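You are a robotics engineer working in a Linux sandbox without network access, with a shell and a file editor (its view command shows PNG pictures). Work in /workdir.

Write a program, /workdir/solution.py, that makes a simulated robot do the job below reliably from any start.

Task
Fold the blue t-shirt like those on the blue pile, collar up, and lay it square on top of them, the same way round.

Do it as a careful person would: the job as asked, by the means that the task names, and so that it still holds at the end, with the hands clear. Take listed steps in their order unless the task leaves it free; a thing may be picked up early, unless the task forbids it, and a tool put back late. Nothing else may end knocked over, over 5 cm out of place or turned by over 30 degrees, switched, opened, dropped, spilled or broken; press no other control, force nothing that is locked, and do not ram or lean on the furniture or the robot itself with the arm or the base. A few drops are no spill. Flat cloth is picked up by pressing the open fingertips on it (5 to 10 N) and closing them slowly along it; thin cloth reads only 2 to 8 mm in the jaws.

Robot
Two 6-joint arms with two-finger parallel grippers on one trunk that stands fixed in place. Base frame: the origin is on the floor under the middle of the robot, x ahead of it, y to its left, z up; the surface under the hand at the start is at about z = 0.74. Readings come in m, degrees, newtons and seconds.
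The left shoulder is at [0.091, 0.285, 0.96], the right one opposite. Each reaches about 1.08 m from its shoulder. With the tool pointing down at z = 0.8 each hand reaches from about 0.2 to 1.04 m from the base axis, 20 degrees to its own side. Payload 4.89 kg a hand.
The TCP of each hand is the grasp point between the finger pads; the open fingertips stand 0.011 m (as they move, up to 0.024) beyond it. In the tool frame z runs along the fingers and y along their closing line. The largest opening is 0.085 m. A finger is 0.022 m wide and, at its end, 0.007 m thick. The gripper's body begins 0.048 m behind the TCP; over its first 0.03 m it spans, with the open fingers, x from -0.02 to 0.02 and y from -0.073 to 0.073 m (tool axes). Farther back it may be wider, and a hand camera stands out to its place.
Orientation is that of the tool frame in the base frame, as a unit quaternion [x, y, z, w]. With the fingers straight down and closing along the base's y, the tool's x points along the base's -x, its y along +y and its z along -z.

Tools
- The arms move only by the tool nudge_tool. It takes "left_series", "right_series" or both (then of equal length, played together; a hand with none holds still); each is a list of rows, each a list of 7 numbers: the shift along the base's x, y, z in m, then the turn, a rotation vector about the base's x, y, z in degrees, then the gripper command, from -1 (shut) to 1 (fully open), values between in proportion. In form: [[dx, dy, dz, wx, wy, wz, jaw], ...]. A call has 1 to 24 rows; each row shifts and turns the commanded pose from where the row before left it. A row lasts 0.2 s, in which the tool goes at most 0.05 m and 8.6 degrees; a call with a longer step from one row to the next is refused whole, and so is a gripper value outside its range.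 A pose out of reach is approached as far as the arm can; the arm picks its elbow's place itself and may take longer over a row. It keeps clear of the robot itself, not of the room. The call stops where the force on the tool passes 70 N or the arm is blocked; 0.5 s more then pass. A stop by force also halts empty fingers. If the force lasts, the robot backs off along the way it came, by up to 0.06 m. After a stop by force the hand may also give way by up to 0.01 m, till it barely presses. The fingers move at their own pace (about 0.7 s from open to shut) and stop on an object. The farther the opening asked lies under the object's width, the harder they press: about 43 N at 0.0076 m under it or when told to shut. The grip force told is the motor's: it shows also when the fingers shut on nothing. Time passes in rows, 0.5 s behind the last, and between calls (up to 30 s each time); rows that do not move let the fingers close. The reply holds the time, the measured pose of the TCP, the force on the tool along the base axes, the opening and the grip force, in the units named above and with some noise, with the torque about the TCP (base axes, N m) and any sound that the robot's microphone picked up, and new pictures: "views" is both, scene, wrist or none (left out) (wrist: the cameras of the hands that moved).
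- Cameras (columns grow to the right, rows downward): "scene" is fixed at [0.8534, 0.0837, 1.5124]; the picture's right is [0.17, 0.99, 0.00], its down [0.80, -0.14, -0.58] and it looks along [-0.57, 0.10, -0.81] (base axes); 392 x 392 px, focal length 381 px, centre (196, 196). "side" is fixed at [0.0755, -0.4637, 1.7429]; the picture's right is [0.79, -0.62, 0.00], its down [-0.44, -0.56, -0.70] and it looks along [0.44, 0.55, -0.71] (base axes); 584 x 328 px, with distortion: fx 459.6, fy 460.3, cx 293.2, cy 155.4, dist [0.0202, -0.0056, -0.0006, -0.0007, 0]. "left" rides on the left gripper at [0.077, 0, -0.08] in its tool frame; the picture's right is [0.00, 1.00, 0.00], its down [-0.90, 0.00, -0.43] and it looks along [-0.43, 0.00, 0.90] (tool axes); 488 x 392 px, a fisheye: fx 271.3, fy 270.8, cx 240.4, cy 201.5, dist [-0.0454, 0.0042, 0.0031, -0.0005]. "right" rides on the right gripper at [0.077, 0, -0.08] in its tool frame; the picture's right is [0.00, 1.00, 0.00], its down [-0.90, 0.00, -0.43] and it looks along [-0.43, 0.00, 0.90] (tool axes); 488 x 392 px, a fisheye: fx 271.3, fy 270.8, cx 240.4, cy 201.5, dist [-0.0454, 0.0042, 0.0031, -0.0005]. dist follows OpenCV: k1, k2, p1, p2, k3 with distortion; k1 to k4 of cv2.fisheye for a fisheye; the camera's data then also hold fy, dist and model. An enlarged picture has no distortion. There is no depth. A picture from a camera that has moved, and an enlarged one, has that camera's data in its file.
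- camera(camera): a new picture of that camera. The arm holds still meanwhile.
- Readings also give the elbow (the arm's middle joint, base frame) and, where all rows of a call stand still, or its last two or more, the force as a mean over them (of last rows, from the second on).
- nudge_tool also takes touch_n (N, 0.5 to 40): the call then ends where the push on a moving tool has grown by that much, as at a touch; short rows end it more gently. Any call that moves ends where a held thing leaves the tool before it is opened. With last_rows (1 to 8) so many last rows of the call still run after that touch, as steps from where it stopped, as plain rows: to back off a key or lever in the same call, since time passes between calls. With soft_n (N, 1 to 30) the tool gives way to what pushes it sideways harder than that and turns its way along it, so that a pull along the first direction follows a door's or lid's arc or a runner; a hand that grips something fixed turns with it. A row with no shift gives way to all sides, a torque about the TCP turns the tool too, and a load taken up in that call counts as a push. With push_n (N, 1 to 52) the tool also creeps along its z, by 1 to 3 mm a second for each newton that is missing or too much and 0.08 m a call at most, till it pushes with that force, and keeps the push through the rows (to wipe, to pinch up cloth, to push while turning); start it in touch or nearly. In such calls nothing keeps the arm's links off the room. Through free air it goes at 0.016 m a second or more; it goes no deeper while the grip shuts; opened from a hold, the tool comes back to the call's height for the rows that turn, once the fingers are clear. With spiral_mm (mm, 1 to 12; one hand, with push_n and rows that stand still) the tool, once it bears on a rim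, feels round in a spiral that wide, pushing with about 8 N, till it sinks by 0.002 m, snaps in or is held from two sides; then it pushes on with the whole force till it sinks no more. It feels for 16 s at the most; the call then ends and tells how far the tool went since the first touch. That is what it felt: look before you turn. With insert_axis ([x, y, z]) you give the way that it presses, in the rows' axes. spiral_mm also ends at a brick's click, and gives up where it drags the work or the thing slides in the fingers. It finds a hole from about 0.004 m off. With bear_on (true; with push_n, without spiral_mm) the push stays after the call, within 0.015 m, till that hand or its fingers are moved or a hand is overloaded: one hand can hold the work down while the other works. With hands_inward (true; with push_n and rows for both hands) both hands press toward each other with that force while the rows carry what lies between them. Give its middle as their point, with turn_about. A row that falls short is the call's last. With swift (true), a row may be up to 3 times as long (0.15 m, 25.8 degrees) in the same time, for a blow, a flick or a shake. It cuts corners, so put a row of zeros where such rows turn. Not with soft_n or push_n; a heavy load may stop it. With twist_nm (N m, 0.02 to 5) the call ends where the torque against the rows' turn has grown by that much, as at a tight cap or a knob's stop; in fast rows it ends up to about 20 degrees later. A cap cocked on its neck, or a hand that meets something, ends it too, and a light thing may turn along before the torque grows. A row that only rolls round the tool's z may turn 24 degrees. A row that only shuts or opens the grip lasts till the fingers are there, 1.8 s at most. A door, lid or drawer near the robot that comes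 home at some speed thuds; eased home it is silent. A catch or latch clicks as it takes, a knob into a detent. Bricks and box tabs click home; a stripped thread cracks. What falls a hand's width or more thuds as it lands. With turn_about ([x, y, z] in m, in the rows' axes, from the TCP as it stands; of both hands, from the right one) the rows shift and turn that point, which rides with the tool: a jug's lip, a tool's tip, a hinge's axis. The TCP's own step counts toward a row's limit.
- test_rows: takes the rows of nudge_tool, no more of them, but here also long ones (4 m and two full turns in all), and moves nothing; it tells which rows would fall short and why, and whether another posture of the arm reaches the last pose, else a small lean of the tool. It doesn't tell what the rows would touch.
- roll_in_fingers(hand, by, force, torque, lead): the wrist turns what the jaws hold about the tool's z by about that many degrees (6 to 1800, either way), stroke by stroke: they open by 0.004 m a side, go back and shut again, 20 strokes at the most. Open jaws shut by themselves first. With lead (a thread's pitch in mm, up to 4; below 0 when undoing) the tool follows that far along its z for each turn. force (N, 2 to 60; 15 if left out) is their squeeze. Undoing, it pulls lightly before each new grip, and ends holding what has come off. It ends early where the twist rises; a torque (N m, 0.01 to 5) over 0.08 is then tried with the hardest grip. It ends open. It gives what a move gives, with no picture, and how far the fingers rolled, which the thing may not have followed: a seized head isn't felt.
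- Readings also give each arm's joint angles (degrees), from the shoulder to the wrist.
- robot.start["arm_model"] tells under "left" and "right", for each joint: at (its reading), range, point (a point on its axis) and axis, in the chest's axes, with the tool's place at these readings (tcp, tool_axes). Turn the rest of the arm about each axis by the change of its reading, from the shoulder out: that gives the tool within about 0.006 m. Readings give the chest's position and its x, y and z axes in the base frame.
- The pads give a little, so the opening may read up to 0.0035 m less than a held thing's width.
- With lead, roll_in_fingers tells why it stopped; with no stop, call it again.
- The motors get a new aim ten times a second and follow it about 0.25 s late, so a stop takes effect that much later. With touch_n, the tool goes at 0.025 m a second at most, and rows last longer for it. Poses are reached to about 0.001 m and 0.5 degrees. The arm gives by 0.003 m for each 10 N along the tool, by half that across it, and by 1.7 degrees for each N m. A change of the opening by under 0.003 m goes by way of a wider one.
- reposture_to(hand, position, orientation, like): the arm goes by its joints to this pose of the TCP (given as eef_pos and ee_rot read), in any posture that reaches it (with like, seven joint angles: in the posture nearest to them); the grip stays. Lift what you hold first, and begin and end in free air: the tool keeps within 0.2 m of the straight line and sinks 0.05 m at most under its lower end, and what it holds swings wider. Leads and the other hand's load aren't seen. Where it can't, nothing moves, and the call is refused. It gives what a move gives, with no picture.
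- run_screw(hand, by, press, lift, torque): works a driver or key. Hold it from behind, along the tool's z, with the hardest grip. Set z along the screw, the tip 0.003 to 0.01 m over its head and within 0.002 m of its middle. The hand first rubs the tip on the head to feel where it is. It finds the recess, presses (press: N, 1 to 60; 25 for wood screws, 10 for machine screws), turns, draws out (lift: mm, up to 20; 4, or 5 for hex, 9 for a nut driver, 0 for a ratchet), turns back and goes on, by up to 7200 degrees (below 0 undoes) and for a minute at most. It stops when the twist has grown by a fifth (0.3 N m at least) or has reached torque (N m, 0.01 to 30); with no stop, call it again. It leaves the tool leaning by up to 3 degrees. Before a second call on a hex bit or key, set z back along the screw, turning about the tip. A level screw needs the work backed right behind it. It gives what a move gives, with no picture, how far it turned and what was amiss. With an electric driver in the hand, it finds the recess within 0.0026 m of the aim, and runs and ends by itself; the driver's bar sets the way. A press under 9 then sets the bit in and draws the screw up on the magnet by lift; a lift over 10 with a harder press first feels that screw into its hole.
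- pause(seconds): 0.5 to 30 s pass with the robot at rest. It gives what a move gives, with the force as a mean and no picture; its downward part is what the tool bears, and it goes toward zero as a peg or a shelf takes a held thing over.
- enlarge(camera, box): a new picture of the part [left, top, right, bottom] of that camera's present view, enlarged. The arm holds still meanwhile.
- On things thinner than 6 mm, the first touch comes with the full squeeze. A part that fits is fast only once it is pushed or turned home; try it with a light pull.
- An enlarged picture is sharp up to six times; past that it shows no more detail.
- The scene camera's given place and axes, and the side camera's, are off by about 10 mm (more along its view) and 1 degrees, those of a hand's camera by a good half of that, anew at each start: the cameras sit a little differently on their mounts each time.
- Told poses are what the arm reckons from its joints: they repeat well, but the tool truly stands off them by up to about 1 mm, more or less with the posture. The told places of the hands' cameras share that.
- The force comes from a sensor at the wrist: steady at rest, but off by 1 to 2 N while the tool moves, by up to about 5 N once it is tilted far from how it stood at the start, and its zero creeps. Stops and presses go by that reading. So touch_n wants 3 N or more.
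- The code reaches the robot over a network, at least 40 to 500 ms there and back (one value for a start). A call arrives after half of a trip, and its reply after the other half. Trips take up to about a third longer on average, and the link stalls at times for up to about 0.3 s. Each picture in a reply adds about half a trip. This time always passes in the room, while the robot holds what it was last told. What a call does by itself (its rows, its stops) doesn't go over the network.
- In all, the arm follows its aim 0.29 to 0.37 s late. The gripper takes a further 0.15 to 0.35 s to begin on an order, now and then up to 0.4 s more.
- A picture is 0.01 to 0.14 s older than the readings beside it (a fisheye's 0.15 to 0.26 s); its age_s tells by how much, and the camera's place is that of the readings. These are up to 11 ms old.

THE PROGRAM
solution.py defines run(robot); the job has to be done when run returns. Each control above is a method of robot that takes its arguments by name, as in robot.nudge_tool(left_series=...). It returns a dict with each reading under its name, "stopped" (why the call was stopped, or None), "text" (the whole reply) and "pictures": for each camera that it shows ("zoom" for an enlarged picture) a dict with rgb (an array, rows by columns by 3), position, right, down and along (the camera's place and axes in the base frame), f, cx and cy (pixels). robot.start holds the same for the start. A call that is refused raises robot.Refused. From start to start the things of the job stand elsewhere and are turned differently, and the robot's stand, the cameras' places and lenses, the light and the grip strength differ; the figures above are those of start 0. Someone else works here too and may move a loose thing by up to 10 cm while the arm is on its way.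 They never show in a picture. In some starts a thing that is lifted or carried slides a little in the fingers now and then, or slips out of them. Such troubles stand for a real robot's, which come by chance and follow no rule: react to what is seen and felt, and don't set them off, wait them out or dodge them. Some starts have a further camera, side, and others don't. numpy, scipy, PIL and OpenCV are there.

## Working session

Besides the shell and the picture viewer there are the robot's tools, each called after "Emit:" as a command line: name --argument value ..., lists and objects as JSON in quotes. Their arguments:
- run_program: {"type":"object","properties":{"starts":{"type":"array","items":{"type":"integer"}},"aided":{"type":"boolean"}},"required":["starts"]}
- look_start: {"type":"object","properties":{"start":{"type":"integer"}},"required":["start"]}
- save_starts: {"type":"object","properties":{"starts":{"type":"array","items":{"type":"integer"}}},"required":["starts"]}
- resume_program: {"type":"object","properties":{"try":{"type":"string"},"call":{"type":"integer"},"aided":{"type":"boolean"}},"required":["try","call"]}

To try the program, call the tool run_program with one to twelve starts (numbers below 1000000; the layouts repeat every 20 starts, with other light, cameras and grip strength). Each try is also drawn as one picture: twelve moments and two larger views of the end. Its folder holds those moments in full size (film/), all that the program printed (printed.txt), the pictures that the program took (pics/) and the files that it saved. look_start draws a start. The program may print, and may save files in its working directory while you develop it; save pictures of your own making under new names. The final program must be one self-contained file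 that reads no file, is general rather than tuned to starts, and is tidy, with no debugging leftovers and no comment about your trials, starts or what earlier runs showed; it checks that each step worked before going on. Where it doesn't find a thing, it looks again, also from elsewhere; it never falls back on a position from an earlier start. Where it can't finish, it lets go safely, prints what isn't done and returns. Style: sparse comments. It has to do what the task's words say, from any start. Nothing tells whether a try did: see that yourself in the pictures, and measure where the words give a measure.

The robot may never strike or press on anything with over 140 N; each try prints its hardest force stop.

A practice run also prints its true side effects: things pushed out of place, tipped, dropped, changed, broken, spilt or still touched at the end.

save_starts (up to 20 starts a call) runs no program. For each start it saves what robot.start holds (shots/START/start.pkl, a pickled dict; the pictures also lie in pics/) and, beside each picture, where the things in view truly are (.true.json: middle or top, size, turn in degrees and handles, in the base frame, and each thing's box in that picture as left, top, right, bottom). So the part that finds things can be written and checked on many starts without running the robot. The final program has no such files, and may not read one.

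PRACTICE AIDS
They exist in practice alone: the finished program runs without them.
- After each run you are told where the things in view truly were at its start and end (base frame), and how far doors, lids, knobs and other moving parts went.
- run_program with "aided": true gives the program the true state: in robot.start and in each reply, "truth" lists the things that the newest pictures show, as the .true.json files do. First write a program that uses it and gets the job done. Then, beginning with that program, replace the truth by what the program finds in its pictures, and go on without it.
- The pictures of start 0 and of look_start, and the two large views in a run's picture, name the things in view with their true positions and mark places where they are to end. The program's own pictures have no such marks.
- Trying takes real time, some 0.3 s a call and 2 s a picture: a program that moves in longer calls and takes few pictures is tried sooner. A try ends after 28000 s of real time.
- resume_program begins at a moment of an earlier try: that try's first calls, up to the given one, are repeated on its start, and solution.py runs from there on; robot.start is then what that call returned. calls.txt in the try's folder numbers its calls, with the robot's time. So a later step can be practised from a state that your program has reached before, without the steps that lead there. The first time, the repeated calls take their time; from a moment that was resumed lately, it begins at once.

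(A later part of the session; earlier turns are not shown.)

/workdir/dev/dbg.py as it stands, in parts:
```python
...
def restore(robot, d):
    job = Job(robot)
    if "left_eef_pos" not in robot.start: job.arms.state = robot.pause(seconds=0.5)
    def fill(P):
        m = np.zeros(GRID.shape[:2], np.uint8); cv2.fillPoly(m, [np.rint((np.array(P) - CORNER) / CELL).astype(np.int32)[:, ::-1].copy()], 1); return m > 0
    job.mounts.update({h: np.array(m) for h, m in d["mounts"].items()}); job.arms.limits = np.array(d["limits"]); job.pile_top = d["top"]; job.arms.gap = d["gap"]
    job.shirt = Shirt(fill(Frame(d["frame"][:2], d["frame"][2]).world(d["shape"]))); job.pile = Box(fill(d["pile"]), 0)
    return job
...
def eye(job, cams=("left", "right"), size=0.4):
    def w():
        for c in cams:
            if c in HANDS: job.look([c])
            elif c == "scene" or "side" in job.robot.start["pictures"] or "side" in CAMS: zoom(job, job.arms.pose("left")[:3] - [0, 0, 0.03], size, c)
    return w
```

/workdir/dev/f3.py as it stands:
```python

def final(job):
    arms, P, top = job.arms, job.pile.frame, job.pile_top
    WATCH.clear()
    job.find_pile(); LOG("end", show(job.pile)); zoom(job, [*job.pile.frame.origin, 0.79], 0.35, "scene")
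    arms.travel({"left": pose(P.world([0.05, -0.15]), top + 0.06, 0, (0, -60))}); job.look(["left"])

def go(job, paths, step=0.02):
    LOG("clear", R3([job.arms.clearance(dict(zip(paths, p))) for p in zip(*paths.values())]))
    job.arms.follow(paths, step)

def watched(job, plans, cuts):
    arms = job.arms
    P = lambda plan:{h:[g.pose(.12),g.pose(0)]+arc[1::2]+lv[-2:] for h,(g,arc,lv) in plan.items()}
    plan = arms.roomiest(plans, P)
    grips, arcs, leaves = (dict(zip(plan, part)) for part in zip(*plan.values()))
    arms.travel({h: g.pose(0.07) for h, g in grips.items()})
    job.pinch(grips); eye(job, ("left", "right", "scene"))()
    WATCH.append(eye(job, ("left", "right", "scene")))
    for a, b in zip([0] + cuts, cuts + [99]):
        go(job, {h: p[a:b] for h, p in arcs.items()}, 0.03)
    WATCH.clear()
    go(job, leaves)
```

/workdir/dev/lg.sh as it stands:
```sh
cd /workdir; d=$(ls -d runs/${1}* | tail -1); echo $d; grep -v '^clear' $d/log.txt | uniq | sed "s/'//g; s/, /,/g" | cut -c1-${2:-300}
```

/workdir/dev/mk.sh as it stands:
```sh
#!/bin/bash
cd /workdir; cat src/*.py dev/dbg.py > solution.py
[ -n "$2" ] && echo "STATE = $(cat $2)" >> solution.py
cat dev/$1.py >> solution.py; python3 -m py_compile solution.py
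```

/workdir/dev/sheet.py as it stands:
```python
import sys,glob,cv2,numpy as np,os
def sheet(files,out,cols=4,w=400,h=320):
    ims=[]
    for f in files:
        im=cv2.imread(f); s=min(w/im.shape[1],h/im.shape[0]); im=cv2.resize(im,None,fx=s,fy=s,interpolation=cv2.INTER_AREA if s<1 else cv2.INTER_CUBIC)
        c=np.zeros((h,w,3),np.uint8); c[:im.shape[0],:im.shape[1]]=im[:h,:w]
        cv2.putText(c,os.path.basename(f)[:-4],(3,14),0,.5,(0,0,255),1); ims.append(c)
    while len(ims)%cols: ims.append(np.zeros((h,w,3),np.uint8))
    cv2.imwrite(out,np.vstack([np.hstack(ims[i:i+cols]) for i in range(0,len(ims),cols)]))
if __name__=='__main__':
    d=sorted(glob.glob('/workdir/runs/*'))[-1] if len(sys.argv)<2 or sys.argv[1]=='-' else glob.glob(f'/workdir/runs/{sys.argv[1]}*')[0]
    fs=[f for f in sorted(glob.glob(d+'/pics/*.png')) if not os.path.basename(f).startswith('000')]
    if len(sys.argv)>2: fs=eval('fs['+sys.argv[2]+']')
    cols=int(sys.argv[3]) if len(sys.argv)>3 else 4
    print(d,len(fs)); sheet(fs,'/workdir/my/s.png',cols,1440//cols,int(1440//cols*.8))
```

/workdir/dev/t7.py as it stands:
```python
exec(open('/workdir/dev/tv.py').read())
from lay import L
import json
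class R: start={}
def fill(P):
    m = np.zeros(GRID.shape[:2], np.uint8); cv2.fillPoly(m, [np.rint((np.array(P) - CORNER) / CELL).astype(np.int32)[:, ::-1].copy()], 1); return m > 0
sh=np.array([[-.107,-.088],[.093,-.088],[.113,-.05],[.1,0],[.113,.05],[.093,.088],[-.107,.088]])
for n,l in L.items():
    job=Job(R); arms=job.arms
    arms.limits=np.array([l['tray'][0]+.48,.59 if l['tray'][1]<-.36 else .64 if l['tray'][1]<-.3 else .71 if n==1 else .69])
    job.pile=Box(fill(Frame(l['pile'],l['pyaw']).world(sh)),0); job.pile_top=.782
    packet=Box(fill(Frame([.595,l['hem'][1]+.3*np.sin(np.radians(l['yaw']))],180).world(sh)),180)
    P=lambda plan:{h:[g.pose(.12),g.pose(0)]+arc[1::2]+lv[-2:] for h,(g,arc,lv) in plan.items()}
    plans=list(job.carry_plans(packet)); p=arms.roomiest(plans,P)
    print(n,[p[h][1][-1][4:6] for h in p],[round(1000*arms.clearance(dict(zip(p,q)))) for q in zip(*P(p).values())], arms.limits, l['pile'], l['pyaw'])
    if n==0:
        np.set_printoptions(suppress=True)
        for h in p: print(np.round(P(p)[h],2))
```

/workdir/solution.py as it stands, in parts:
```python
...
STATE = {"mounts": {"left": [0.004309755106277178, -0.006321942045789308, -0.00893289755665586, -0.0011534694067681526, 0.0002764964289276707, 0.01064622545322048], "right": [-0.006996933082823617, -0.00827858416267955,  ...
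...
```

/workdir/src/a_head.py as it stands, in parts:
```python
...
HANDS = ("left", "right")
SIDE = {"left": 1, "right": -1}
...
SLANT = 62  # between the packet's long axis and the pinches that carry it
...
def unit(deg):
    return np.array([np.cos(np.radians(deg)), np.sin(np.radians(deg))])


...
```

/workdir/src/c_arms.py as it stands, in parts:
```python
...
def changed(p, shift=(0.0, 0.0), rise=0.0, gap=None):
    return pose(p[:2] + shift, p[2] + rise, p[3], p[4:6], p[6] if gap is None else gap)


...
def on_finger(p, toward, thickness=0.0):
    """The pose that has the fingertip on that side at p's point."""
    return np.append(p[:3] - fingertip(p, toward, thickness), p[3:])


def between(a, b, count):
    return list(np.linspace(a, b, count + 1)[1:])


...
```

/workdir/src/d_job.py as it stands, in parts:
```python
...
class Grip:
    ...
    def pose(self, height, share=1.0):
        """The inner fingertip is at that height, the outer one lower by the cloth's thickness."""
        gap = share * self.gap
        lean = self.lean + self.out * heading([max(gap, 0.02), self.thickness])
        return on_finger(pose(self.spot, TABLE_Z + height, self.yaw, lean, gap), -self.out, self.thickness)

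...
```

View /workdir/my/s.png

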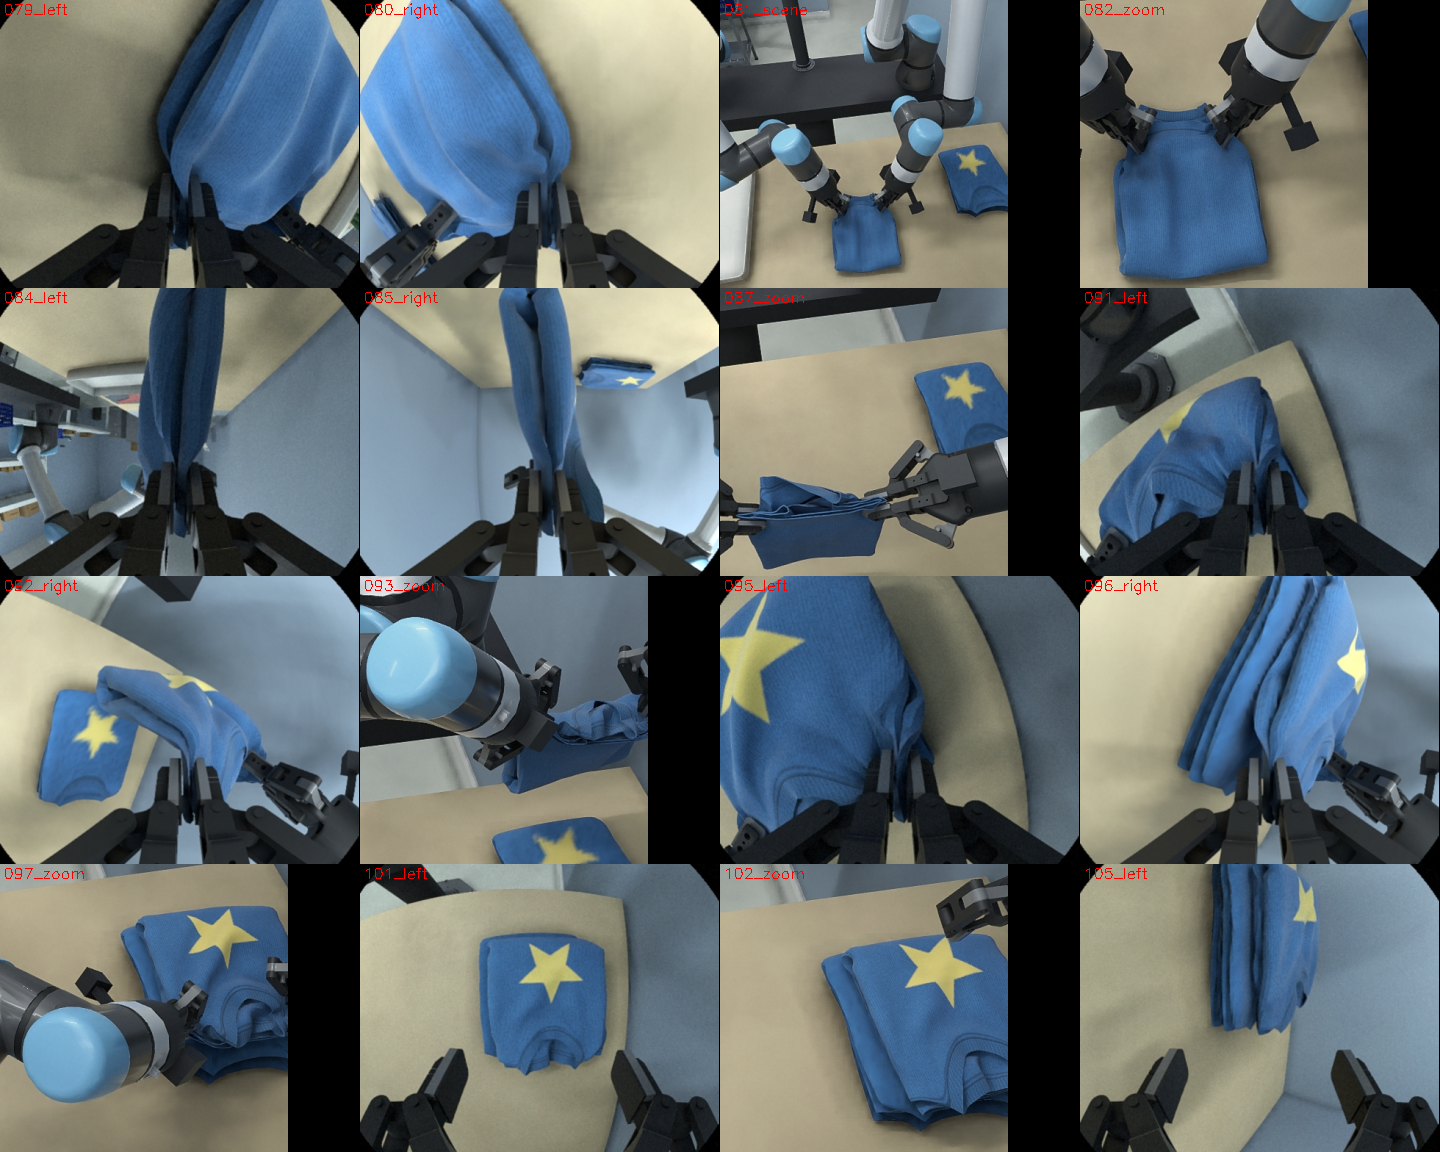

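```bash
cd /workdir; cat dev/f3.py > dev/e16.py; cat >> dev/e16.py <<'EOF'

def run(robot):
    job = restore(robot, STATE); arms = job.arms; job.pile_top = 0.782; arms.gap = {h: 0 for h in HANDS}
    P = job.pile.frame
    now = {h: arms.pose(h) for h in HANDS}
    paths = {}
    for hand, last in now.items():
        away = unit(P.yaw + SIDE[hand] * SLANT)
        free = on_finger(changed(last, rise=-0.003, gap=0.035), last[4:6])
        clear = changed(free, 0.04 * away, 0.004)
        clear[5] -= 8 * (hand == "left")
        paths[hand] = between(last, free, 3) + [free, clear, changed(clear, rise=0.05)]
    e = eye(job, ("left", "right", "scene"), 0.3)
    for hand in HANDS:
        go(job, {hand: paths[hand][:4]}); e()
        go(job, {hand: paths[hand][4:5]}); e()
    go(job, {h: paths[h][5:] for h in HANDS})
    final(job)
EOF
bash dev/mk.sh e16 runs/014_start0/s4.json
```

```text
(no output)
```

Emit:
resume_program --try "runs/022_start0" --call 69 --aided true

```text
start 0: the program ran to its end; ended at 180 s after 23 calls; force stops 0; side effects: none; picture: runs/023_start0/film.png
truly, at the start (base frame, m): blue t-shirt middle [0.548, 0.139, 0.742], its own corners (two of the hem, then the upper outer ends) [[0.314, -0.024, 0.742], [0.319, 0.309, 0.742], [0.666, 0.39, 0.743], [0.659, -0.115, 0.743]], the middle of its top edge [0.751, 0.136, 0.742], 100% lying open; folded blue t-shirt middle [0.497, 0.495, 0.771], turned -88.0 degrees; folded blue t-shirt middle [0.507, 0.5, 0.75], turned -91.0 degrees; white order tray middle [0.5, -0.285, 0.76], turned -90.0 degrees
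truly, at the end (base frame, m): blue t-shirt middle [0.497, 0.504, 0.795], its own corners (two of the hem, then the upper outer ends) [[0.59, 0.519, 0.793], [0.6, 0.449, 0.798], [0.525, 0.549, 0.792], [0.487, 0.469, 0.797]], the middle of its top edge [0.588, 0.484, 0.787], 26% lying open; folded blue t-shirt middle [0.497, 0.495, 0.771], turned -88.0 degrees; folded blue t-shirt middle [0.507, 0.5, 0.75], turned -91.0 degrees; white order tray middle [0.5, -0.285, 0.76], turned -90.0 degrees
```

```bash
cd /workdir; bash dev/lg.sh; python3 dev/sheet.py - 0: 4
```

```text
runs/023_start0
[155.2|439] n4 l:[0.562,0.588,0.802][-25,10,-8] F[-1.1,-0.2] g35.1/0 
   TRUTH {corners: [[0.405,0.42,0.795],[0.578,0.404,0.833],[0.606,0.571,0.79],[0.412,0.595,0.789]],top_z: 0.833,own_corners: [[0.585,0.514,0.795],[0.598,0.454,0.812],[0.525,0.548,0.792],[0.487,0.469,0.798]],lies_open: 0.25,neck: [0.582,0.48,0.791]}
[159.1|492] n2 l:[0.577,0.622,0.807][-25,10,-16] F[-1.2,0.9] g35.1/0 
   TRUTH {corners: [[0.405,0.42,0.795],[0.578,0.404,0.833],[0.608,0.573,0.786],[0.412,0.595,0.789]],top_z: 0.833,own_corners: [[0.59,0.519,0.793],[0.598,0.454,0.812],[0.525,0.549,0.791],[0.488,0.469,0.798]],lies_open: 0.25,neck: [0.588,0.484,0.79]}
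   TRUTH {corners: [[0.405,0.42,0.795],[0.578,0.404,0.833],[0.608,0.573,0.786],[0.412,0.595,0.789]],top_z: 0.833,own_corners: [[0.59,0.519,0.793],[0.598,0.454,0.812],[0.525,0.549,0.791],[0.488,0.469,0.798]],lies_open: 0.25,neck: [0.589,0.484,0.79]}
[162.7|543] n4 r:[0.551,0.441,0.816][31,20,-43] F[-0.6,2.0] g35.1/0 
   TRUTH {corners: [[0.405,0.42,0.795],[0.577,0.41,0.831],[0.608,0.572,0.786],[0.412,0.595,0.788]],top_z: 0.835,own_corners: [[0.59,0.519,0.793],[0.597,0.457,0.806],[0.525,0.549,0.792],[0.487,0.469,0.797]],lies_open: 0.25,neck: [0.588,0.484,0.787]}
[166.3|586] n3 r:[0.572,0.406,0.82][31,20,-43] F[-0.3,1.3] g35.1/0 
   TRUTH {corners: [[0.404,0.42,0.794],[0.59,0.399,0.8],[0.608,0.572,0.786],[0.412,0.595,0.789]],top_z: 0.819,own_corners: [[0.59,0.519,0.793],[0.6,0.449,0.798],[0.525,0.549,0.792],[0.487,0.469,0.797]],lies_open: 0.26,neck: [0.588,0.484,0.787]}
[169.8|596] n3 l:[0.577,0.622,0.857][-25,10,-16] F[0.5,0.2] g35.1/0 r:[0.572,0.406,0.869][31,20,-43] F[-0.5,2.2] g35.1/0 
[174.4|599] n18 l:[0.514,0.484,0.982][0,18,-5] F[-1.3,0.0] g85.0/0 r:[0.45,-0.18,1.02][0,0,0] F[-0.8,-0.7] g85.0/0 
   TRUTH {corners: [[0.405,0.42,0.794],[0.59,0.399,0.8],[0.608,0.572,0.786],[0.412,0.595,0.789]],top_z: 0.82,own_corners: [[0.59,0.519,0.793],[0.6,0.449,0.798],[0.525,0.549,0.792],[0.487,0.469,0.797]],lies_open: 0.26,neck: [0.588,0.484,0.787]}
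end c[0.502,0.503] yaw-6.4 L0.229 W0.199 taper-0.023 fill0.96 over0.016
[178.9|606] n11 l:[0.551,0.347,0.842][0,0,-60] F[-0.2,0.3] g85.0/0 r:[0.45,-0.18,1.02][0,0,0] F[-0.3,-0.6] g85.0/0 
   TRUTH {corners: [[0.405,0.42,0.794],[0.59,0.399,0.8],[0.608,0.572,0.786],[0.412,0.595,0.789]],top_z: 0.82,own_corners: [[0.59,0.519,0.793],[0.6,0.449,0.798],[0.525,0.549,0.792],[0.487,0.469,0.797]],lies_open: 0.26,neck: [0.588,0.484,0.787]}
/workdir/runs/023_start0 16
```

View /workdir/my/s.png

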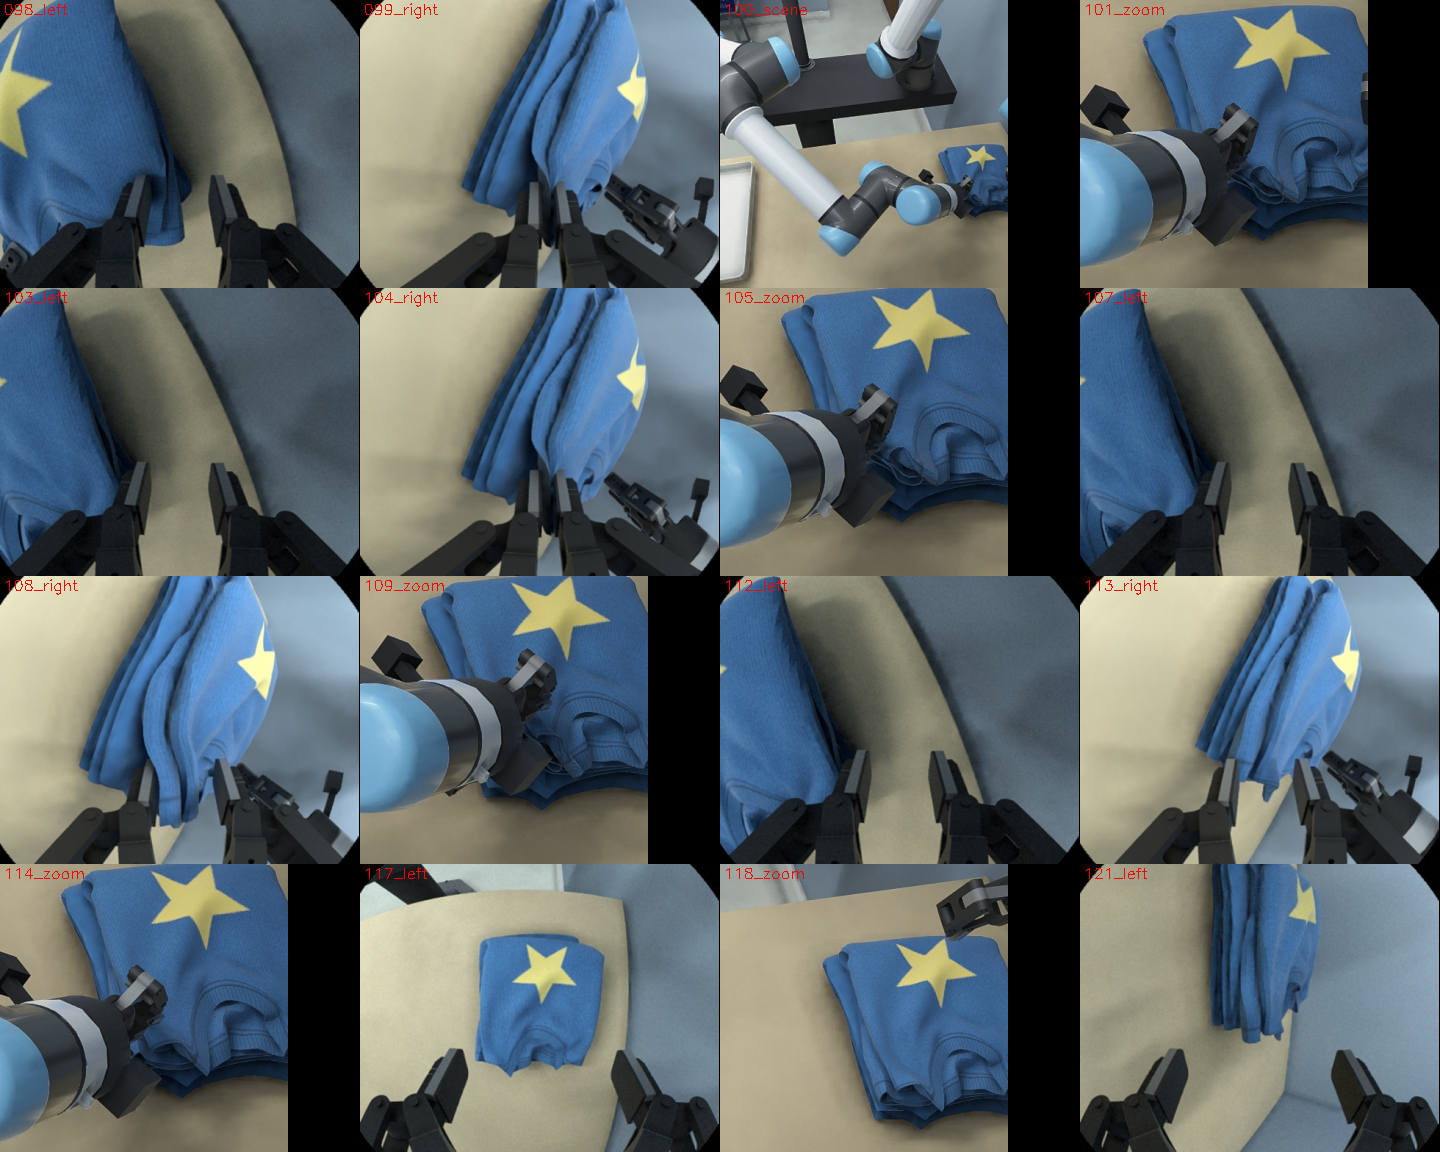

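```bash
cd /workdir; sed -n 1,35p dev/d_job_flipcarry.py; grep -n "class Grip" -A28 runs/010_start0/solution.py 2>/dev/null | head -60; ls runs/010_start0; cat dev/tv.py; python3 dev/t7.py | grep -v '^ *\[' 
```

```text
# ---------------------------------------------------------------- the job

class Grip:
    """A pinch at an edge: the inner finger stays at `spot`, the outer one comes in along `out`."""

    def __init__(self, edge, out, bite, yaw, splay=0.0, margin=0.009, thickness=0.0015):
        self.out, self.gap, self.thickness = out, bite + margin, thickness
        self.spot = edge - bite * out
        self.yaw = yaw + wrap(heading(out) - 90 - yaw, 180)
        self.lean = splay * unit(self.yaw)

    def pose(self, height, share=1.0):
        """The inner fingertip is at that height, the outer one lower by the cloth's thickness."""
        gap = share * self.gap
        lean = self.lean + self.out * heading([max(gap, 0.02), self.thickness])
        return on_finger(pose(self.spot, TABLE_Z + height, self.yaw, lean, gap), -self.out, self.thickness)

    def turn_over(self, start, end, height, lean):
        """The arc that lays the pinched edge over to `end`, and the poses that leave it there."""
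        span = end - start
        yaw = self.yaw + 2 * wrap(heading(span) - 90 - self.yaw, 180)
        last = pose(end, TABLE_Z + height, yaw, lean * unit(heading(span)), 0)
        arc = between(pose(start, TABLE_Z + 0.004, self.yaw, self.lean, 0), last, 14)
        for p, t in zip(arc, np.linspace(0, 1, 15)[1:]):
            p[2] += 0.37 * np.linalg.norm(span) * np.sin(np.pi * t) ** 1.2
        free, away = on_finger(changed(last, gap=0.04), span), unit(2 * heading(span) - heading(-self.out))
        return arc, between(last, free, 3) + [free, changed(free, 0.02 * away, 0.008), changed(free, 0.03 * away, 0.05)]


class Job:
    def __init__(self, robot):
        self.robot, self.arms = robot, Arms(robot)
        self.mounts = {hand: np.zeros(6) for hand in HANDS}
534:class Grip:
535-    """A pinch at an edge: the inner finger stays at `spot`, the outer one comes in along `out`."""
536-
537-    def __init__(self, edge, out, bite, yaw, splay=0.0, margin=0.009):
538-        self.out, self.gap = out, bite + margin
539-        self.spot = edge - bite * out
540-        self.yaw = yaw + wrap(heading(out) - 90 - yaw, 180)
541-        self.lean = 2.0 * out + splay * unit(self.yaw)
542-
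543-    def pose(self, height):
544-        return pose(self.spot + self.out * self.gap / 2, TABLE_Z + height, self.yaw, self.lean, self.gap)
545-
546-    def turn_over(self, start, end, height, lean):
547-        """The arc that lays the pinched edge over to `end`, and the poses that leave it there."""
548-        span = end - start
549-        yaw = self.yaw + 2 * wrap(heading(span) - 90 - self.yaw, 180)
550-        last = pose(end, TABLE_Z + height, yaw, lean * unit(heading(span)), 0)
551-        arc = between(pose(start, TABLE_Z + 0.004, self.yaw, self.lean, 0), last, 14)
552-        for p, t in zip(arc, np.linspace(0, 1, 15)[1:]):
553-            p[2] += 0.37 * np.linalg.norm(span) * np.sin(np.pi * t) ** 1.2
554-        free, away = on_lower_finger(changed(last, gap=0.04)), unit(2 * heading(span) - heading(-self.out))
555-        return arc, between(last, free, 3) + [free, changed(free, 0.02 * away, 0.008), changed(free, 0.03 * away, 0.05)]
556-
557-
558-class Job:
559-    def __init__(self, robot):
560-        self.robot, self.arms = robot, Arms(robot)
561-        self.mounts = {hand: np.zeros(6) for hand in HANDS}
562-        self.shirt = self.pile = self.pile_top = None
calls.txt
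film
film.png
log.txt
pics
printed.txt
s2.json
s3.json
s4.json
solution.py
import sys,time,glob
sys.path.insert(0,'/workdir/dev')
import geo
for f in sorted(glob.glob('/workdir/src/*.py')): exec(open(f).read())

def mkview(h,pic,M):
    pic['position']=np.array(pic['position'])
    A=np.array([pic[k] for k in ('right','down','along')]).T
    T=np.array([[0,1,0],[-.9025,0,-.4307],[-.4307,0,.9025]]).T
    R=Rot.from_matrix(A@T.T)
    return View(h,pic,(pic['position']-R.apply([.0772,0,-.0798]),R),M)
0 [array([10.,  0.]), array([ 20., -43.])] [17, 17, 40, 78, 87, 86, 82, 47, 38, 29, 14, 2, 14, 14] [0.98 0.69] [0.497 0.495] 2.0
1 [array([25., -8.]), array([ 20., -43.])] [17, 17, 40, 78, 87, 85, 78, 35, 40, 32, 18, 6, 17, 17] [0.98 0.71] [0.454 0.545] 2.0
2 [array([ 10., -30.]), array([ 20., -43.])] [17, 17, 40, 78, 79, 85, 53, 6, 10, 10, 10, 10, 8, 8] [0.88 0.59] [0.353 0.444] 6.0
3 [array([ 10., -16.]), array([  0., -52.])] [17, 17, 40, 78, 87, 85, 72, 34, 40, 40, 40, 30, 14, 14] [0.98 0.64] [0.571 0.452] 8.0
4 [array([ 10., -16.]), array([ 20., -43.])] [17, 17, 40, 78, 86, 85, 68, 28, 36, 36, 36, 23, 7, 7] [0.88 0.59] [0.484 0.4  ] 11.0
5 [array([ 10., -16.]), array([ 20., -43.])] [17, 17, 40, 78, 87, 85, 67, 28, 36, 36, 36, 34, 10, 10] [0.88 0.64] [0.442 0.458] 15.0
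6 [array([-10.,  -8.]), array([ 20., -43.])] [17, 17, 40, 78, 79, 85, 81, 48, 13, 12, 28, 16, 3, 3] [0.93 0.59] [0.398 0.418] -8.0
7 [array([ 10., -16.]), array([ 20., -43.])] [17, 17, 40, 78, 87, 85, 71, 27, 8, 11, 18, 28, 20, 20] [0.93 0.59] [0.537 0.415] -15.0
8 [array([25., -8.]), array([ 20., -43.])] [17, 17, 40, 78, 87, 85, 79, 34, 8, 6, 5, 6, 18, 18] [0.93 0.59] [0.455 0.395] -6.0
9 [array([-10., -16.]), array([ 20., -43.])] [17, 17, 40, 78, 87, 85, 72, 39, 45, 45, 32, 21, 6, 6] [0.93 0.59] [0.471 0.42 ] 4.0
10 [array([ 10., -24.]), array([ 20., -43.])] [17, 17, 40, 78, 87, 85, 59, 20, 27, 27, 27, 27, 15, 15] [0.88 0.59] [0.377 0.427] 7.0
11 [array([ 10., -24.]), array([ 20., -43.])] [17, 17, 40, 78, 79, 85, 59, 19, 26, 26, 26, 26, 8, 8] [0.93 0.59] [0.401 0.429] 11.0
12 [array([10., -8.]), array([  0., -52.])] [17, 17, 40, 78, 87, 85, 82, 49, 10, 11, 14, 19, 33, 33] [1.03 0.69] [0.617 0.508] -12.0
13 [array([ 10., -24.]), array([ 20., -43.])] [17, 17, 40, 78, 76, 85, 58, 18, 26, 26, 26, 26, 11, 11] [0.93 0.59] [0.52  0.424] 12.0
14 [array([10.,  0.]), array([ 20., -43.])] [17, 17, 40, 78, 87, 86, 82, 47, 49, 39, 19, 2, 12, 12] [0.93 0.59] [0.382 0.373] 8.0
15 [array([ 25., -30.]), array([ 20., -43.])] [17, 17, 40, 78, 87, 85, 52, 10, 8, 9, 15, 15, 21, 21] [0.88 0.69] [0.344 0.5  ] 2.0
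16 [array([ 10., -24.]), array([ 20., -43.])] [17, 17, 40, 78, 87, 85, 60, 21, 27, 27, 25, 20, 5, 5] [0.93 0.59] [0.512 0.444] 1.0
17 [array([ 10., -16.]), array([ 20., -43.])] [17, 17, 40, 78, 87, 85, 66, 28, 36, 36, 36, 23, 6, 6] [0.88 0.59] [0.497 0.395] 20.0
18 [array([10., -8.]), array([ 20., -43.])] [17, 17, 40, 78, 83, 85, 80, 37, 15, 14, 18, 26, 40, 40] [0.93 0.59] [0.432 0.392] -17.0
19 [array([10.,  0.]), array([ 20., -43.])] [17, 17, 40, 78, 87, 86, 82, 47, 24, 18, 10, 4, 16, 16] [0.98 0.69] [0.508 0.496] -5.0
```

```bash
cd /workdir; bash dev/lg.sh 010_start9 | head -60; cat dev/t1.py
```

```text
runs/010_start9
[2.6|2] n9 l:[0.42,0.34,1.12][0,8,-3] F0.1 g85.2/0 r:[0.419,-0.12,1.12][0,8,-5] F0.2 g85.2/0 
   TRUTH {corners: [[0.321,0.163,0.742],[0.341,-0.169,0.742],[0.693,-0.233,0.743],[0.661,0.27,0.743]],top_z: 0.748,own_corners: [[0.341,-0.169,0.742],[0.321,0.163,0.742],[0.661,0.27,0.743],[0.693,-0.233,0.743]],lies_open: 1.0,neck: [0.764,0.024,0.742]}
[7.4|8] n13 l:[0.56,0.269,1.04][-75,0,0] F0.1 g85.2/0 r:[0.561,-0.12,1.041][75,0,0] F0.5 g85.2/0 
   TRUTH {corners: [[0.321,0.163,0.742],[0.341,-0.169,0.742],[0.693,-0.233,0.743],[0.661,0.27,0.743]],top_z: 0.748,own_corners: [[0.341,-0.169,0.742],[0.321,0.163,0.742],[0.661,0.27,0.743],[0.693,-0.233,0.743]],lies_open: 1.0,neck: [0.764,0.024,0.742]}
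[12.3|14] n14 l:[0.62,0.22,1.001][0,25,-12] F-0.1 g85.2/0 r:[0.62,-0.04,1.0][0,25,-12] F0.4 g85.2/0 
   TRUTH {corners: [[0.321,0.163,0.742],[0.341,-0.169,0.742],[0.693,-0.233,0.743],[0.661,0.27,0.743]],top_z: 0.748,own_corners: [[0.341,-0.169,0.742],[0.321,0.163,0.742],[0.661,0.27,0.743],[0.693,-0.233,0.743]],lies_open: 1.0,neck: [0.764,0.024,0.742]}
[17.7|23] n9 l:[0.484,0.435,0.973][0,18,-5] F-0.1 g85.2/0 r:[0.45,-0.18,1.02][0,0,0] F0.6 g85.2/0 
   TRUTH {corners: [[0.321,0.163,0.742],[0.341,-0.169,0.742],[0.693,-0.233,0.743],[0.661,0.27,0.743]],top_z: 0.748,own_corners: [[0.341,-0.169,0.742],[0.321,0.163,0.742],[0.661,0.27,0.743],[0.693,-0.233,0.743]],lies_open: 1.0,neck: [0.764,0.024,0.742]}
mounts {left: [2.669,-5.229,-0.033,-0.4,2.135,-9.6],right: [-3.924,1.392,7.315,3.847,-0.401,-6.235]} limits [0.93 0.59] top 0.774 c[0.467,0.42] yaw4.5 L0.216 W0.182 taper0.012 fill0.99 over0.005
shirt [0.329,-0.003] 3.5000000000000013 0.4507309980001371 0.16635246019076136 {1: (array([0.34104243,0.25679012]),array([0.25166203,0.20414848])),-1: (array([0.33761126,0.25796052]),array([0.25270573,0.20467778]))} 0.000870882407949214
[23.8|30] n21 l:[0.678,-0.227,0.811][12,-5,-3] F0.1 g44.0/0 r:[0.348,-0.156,0.81][-31,-1,-2] F0.7 g48.8/0 
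[25.2|32] n2 l:[0.68,-0.227,0.749][11,-5,-3] F0.8 g44.0/0 r:[0.348,-0.157,0.748][-31,-1,-2] F0.1 g48.8/0 
[27.2|44] n5P l:[0.681,-0.227,0.739][12,-5,-3] F5.9 g44.4/1 r:[0.347,-0.156,0.741][-31,-1,-2] F0.7 g48.8/0 
[29.2|61] n5P l:[0.681,-0.227,0.739][11,-5,-3] F6.7 g44.4/1 r:[0.347,-0.156,0.738][-31,-1,-2] F6.9 g49.2/1 
[31.6|86] n7P l:[0.676,-0.207,0.742][11,-5,-3] F6.4 g2.8/30 r:[0.36,-0.135,0.742][-32,-1,-2] F4.6 g2.8/14 
[35.5|118] n14 l:[0.661,0.05,0.763][-4,-2,34] F-0.7 g2.8/31 r:[0.355,-0.045,0.764][39,-2,34] F0.2 g2.8/14 
[38.3|134] n9 l:[0.661,0.06,0.825][-5,-2,34] F-1.3 g40.4/0 r:[0.348,-0.035,0.824][38,-2,33] F0.1 g40.4/0 
[41.3|137] n10 l:[0.534,0.125,1.081][0,8,0] F-0.2 g85.2/0 r:[0.535,-0.105,1.08][0,8,0] F0.3 g84.8/0 
   TRUTH {corners: [[0.318,0.156,0.742],[0.336,-0.093,0.753],[0.759,-0.071,0.75],[0.659,0.265,0.742]],top_z: 0.761,own_corners: [[0.349,-0.039,0.761],[0.318,0.156,0.742],[0.659,0.265,0.742],[0.664,0.067,0.755]],lies_open: 0.79,neck: [0.762,0.018,0.742]}
misfit 0.00190032062507448 [0.328,-0.01] 3.510285628099791 reach [0.089,0.089,0.087,0.088,0.089] [0.166,0.166,0.166,0.257,0.202]
[46.1|144] n13 l:[0.651,0.255,0.81][-4,0,2] F0.5 g44.0/0 r:[0.326,0.145,0.81][39,-1,1] F0.7 g49.2/0 
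[47.5|145] n2 l:[0.651,0.254,0.748][-5,0,2] F0.2 g44.0/0 r:[0.327,0.144,0.748][38,-2,2] F0.9 g49.2/0 
[49.5|155] n5P l:[0.651,0.253,0.739][-5,0,2] F5.1 g44.0/0 r:[0.327,0.144,0.738][38,-2,2] F2.9 g49.6/0 
[51.5|168] n5P l:[0.651,0.253,0.739][-5,0,2] F5.2 g44.0/0 r:[0.327,0.144,0.738][39,-2,2] F6.5 g49.6/1 
[53.9|189] n7P l:[0.65,0.233,0.742][-4,0,2] F7.0 g2.4/31 r:[0.342,0.125,0.742][39,-2,2] F5.4 g2.8/31 
[57.9|225] n14 l:[0.664,-0.02,0.763][11,2,-34] F1.8 g2.4/31 r:[0.348,0.034,0.764][-32,2,-34] F0.4 g2.8/31 
[60.7|245] n9 l:[0.667,-0.031,0.826][12,2,-34] F1.9 g40.4/0 r:[0.342,0.024,0.824][-32,2,-34] F0.0 g40.4/0 
[63.9|249] n11 l:[0.532,0.119,1.08][0,8,0] F-0.4 g85.2/0 r:[0.532,-0.111,1.08][0,8,0] F0.5 g85.2/0 
   TRUTH {corners: [[0.321,0.076,0.745],[0.333,-0.091,0.753],[0.755,-0.066,0.75],[0.744,0.111,0.751]],top_z: 0.764,own_corners: [[0.345,-0.037,0.76],[0.344,0.018,0.759],[0.666,-0.033,0.76],[0.66,0.057,0.757]],lies_open: 0.53,neck: [0.757,0.023,0.742]}
strip c[0.543,0.009] yaw4.1 L0.433 W0.176 taper-0.001 fill1.01 over0.010
DUMP s2 63.9
[69.6|257] n17 l:[0.33,0.063,0.81][-86,-2,3] F0.7 g42.4/0 r:[0.34,-0.073,0.81][94,-2,-3] F0.6 g42.4/0 
[71.0|261] n2 l:[0.331,0.063,0.748][-86,-2,3] F0.3 g42.4/0 r:[0.338,-0.074,0.748][94,-2,-3] F0.2 g42.4/0 
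[73.0|279] n5P l:[0.332,0.062,0.741][-86,-3,3] F3.9 g42.4/1 r:[0.339,-0.073,0.741][94,-2,-3] F5.6 g42.8/1 
[75.0|298] n5P l:[0.333,0.062,0.74][-86,-3,3] F7.2 g42.8/1 r:[0.339,-0.073,0.741][94,-2,-3] F6.3 g42.8/1 
[77.4|321] n7P l:[0.353,0.063,0.744][-86,-2,3] F5.9 g5.6/5 r:[0.359,-0.072,0.744][94,-2,-3] F5.9 g3.2/31 
[82.0|370] n18 l:[0.632,0.085,0.772][-86,32,2] F0.0 g5.2/3 r:[0.642,-0.053,0.771][94,32,2] F0.4 g3.2/31 
[84.8|398] n9 l:[0.645,0.085,0.833][-86,32,2] F-0.4 g40.4/0 r:[0.654,-0.051,0.834][94,32,2] F0.2 g40.4/0 
[89.0|415] n16 l:[0.569,0.125,0.98][0,8,0] F-0.5 g85.2/0 r:[0.571,-0.105,0.98][0,8,0] F0.2 g85.2/0 
   TRUTH {corners: [[0.48,0.084,0.742],[0.48,-0.081,0.764],[0.696,-0.076,0.748],[0.687,0.101,0.75]],top_z: 0.78,own_corners: [[0.665,-0.039,0.75],[0.658,0.05,0.749],[0.611,-0.044,0.755],[0.603,0.05,0.754]],lies_open: 0.29,neck: [0.699,0.013,0.742]}
packet c[0.586,0.003] yaw1.1 L0.223 W0.183 taper0.022 fill0.99 over0.009
DUMP s3 89.0
[95.9|424] n19 l:[0.585,0.091,0.819][1,-1,58] F-1.3 g85.2/0 r:[0.477,0.022,0.81][91,-52,-1] F1.5 g60.4/0 
   TRUTH {corners: [[0.48,0.084,0.742],[0.48,-0.081,0.764],[0.696,-0.076,0.748],[0.687,0.101,0.75]],top_z: 0.78,own_corners: [[0.665,-0.039,0.75],[0.658,0.05,0.749],[0.611,-0.044,0.755],[0.603,0.05,0.754]],lies_open: 0.29,neck: [0.699,0.013,0.742]}
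[101.1|451] n13 r:[0.502,0.021,0.751][91,-47,-1] F2.7 g6.4/19 
   TRUTH {corners: [[0.477,0.074,0.766],[0.479,-0.073,0.76],[0.697,-0.078,0.749],[0.691,0.098,0.752]],top_z: 0.783,own_corners: [[0.666,-0.04,0.75],[0.65,0.05,0.752],[0.611,-0.044,0.755],[0.606,0.049,0.754]],lies_open: 0.28,neck: [0.701,0.011,0.742]}
[104.5|496] n4 r:[0.516,0.022,0.817][91,-42,-1] F0.2 g6.4/19 l:[0.584,0.091,0.778][1,-1,59] F-1.2 g85.2/0 
   TRUTH {corners: [[0.491,0.075,0.83],[0.483,-0.075,0.787],[0.689,-0.079,0.749],[0.689,0.1,0.75]],top_z: 0.839,own_corners: [[0.659,-0.04,0.75],[0.647,0.052,0.749],[0.603,-0.042,0.755],[0.604,0.052,0.755]],lies_open: 0.27,neck: [0.696,0.011,0.742]}
[108.4|543] n6 l:[0.585,0.011,0.777][1,-1,58] F-1.9 g85.2/0 
   TRUTH {corners: [[0.491,0.075,0.824],[0.474,-0.071,0.785],[0.678,-0.093,0.748],[0.677,0.085,0.749]],top_z: 0.838,own_corners: [[0.651,-0.053,0.75],[0.648,0.034,0.754],[0.596,-0.049,0.755],[0.604,0.031,0.76]],lies_open: 0.25,neck: [0.692,-0.004,0.742]}
[111.5|583] n3 r:[0.504,0.022,0.765][91,-47,-1] F1.4 g6.4/19 
   TRUTH {corners: [[0.469,-0.075,0.757],[0.679,-0.095,0.747],[0.678,0.083,0.749],[0.479,0.076,0.776]],top_z: 0.79,own_corners: [[0.652,-0.055,0.75],[0.647,0.032,0.754],[0.597,-0.053,0.755],[0.603,0.03,0.759]],lies_open: 0.26,neck: [0.693,-0.005,0.742]}
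[115.5|634] n7 l:[0.586,0.042,0.766][1,-1,58] F-1.2 g7.2/30 
   TRUTH {corners: [[0.469,-0.076,0.757],[0.68,-0.096,0.748],[0.677,0.083,0.747],[0.478,0.076,0.776]],top_z: 0.792,own_corners: [[0.653,-0.056,0.75],[0.647,0.033,0.756],[0.598,-0.053,0.755],[0.602,0.029,0.756]],lies_open: 0.26,neck: [0.693,-0.006,0.742]}
[120.3|697] n11 r:[0.464,0.021,0.836][91,-45,-1] F1.1 g50.4/0 
   TRUTH {corners: [[0.469,-0.078,0.756],[0.68,-0.096,0.748],[0.677,0.083,0.747],[0.481,0.086,0.762]],top_z: 0.791,own_corners: [[0.653,-0.056,0.75],[0.647,0.033,0.756],[0.597,-0.053,0.755],[0.602,0.029,0.756]],lies_open: 0.27,neck: [0.693,-0.006,0.742]}
DUMP s4 120.3
[125.1|753] n11 r:[0.472,-0.249,0.9][90,0,-55] F1.0 g84.8/0 
   TRUTH {corners: [[0.469,-0.078,0.756],[0.68,-0.096,0.748],[0.677,0.083,0.747],[0.481,0.086,0.762]],top_z: 0.791,own_corners: [[0.653,-0.056,0.75],[0.647,0.033,0.756],[0.597,-0.053,0.755],[0.602,0.029,0.756]],lies_open: 0.27,neck: [0.693,-0.006,0.742]}
exec(open('/workdir/dev/tv.py').read())
from lay import L
import json
class R: start={}
def fill(P):
    m = np.zeros(GRID.shape[:2], np.uint8); cv2.fillPoly(m, [np.rint((np.array(P) - CORNER) / CELL).astype(np.int32)[:, ::-1].copy()], 1); return m > 0
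d=json.load(open('/workdir/runs/009_start0/s0.json'))
for n,l in L.items():
    job=Job(R); arms=job.arms
    F=Frame(l['hem'],l['yaw']); arms.limits=np.array([l['tray'][0]+.48,.59 if l['tray'][1]<-.36 else .64 if l['tray'][1]<-.3 else .69])
    job.shirt=shirt=Shirt(fill(F.world(d['shape'])))
    def poses(plan): return {hand: [grip.pose(0.12), grip.pose(0.0)] + arc[1::2] + leave[-2:] for hand, (grip, arc, leave) in plan.items()}
    out=[]
    for side in (-1,1,0):
        if side:
            corners = {"left": (shirt.cuffs[side][0], 82, 0.035, .093),"right": (np.array([0, shirt.half]), 125, 0.04, .085)}
            plans=job.side_plans(side,corners)
        else:
            sh=np.array(d['shape']); sh[:,1]=np.clip(sh[:,1],-.09,.09); plans=job.hem_plans(Box(fill(F.world(sh)),0))
        p=arms.roomiest(plans,poses)
        out.append(f"{arms.path_clearance(poses(p))*1000:.0f} L{p['left'][0].lean.round()} R{p['right'][0].lean.round()} end{np.linalg.norm(p['left'][1][-1][4:6]):.0f} x{p['left'][1][-1][0]:.2f}")
    print(n,' | '.join(out))
```

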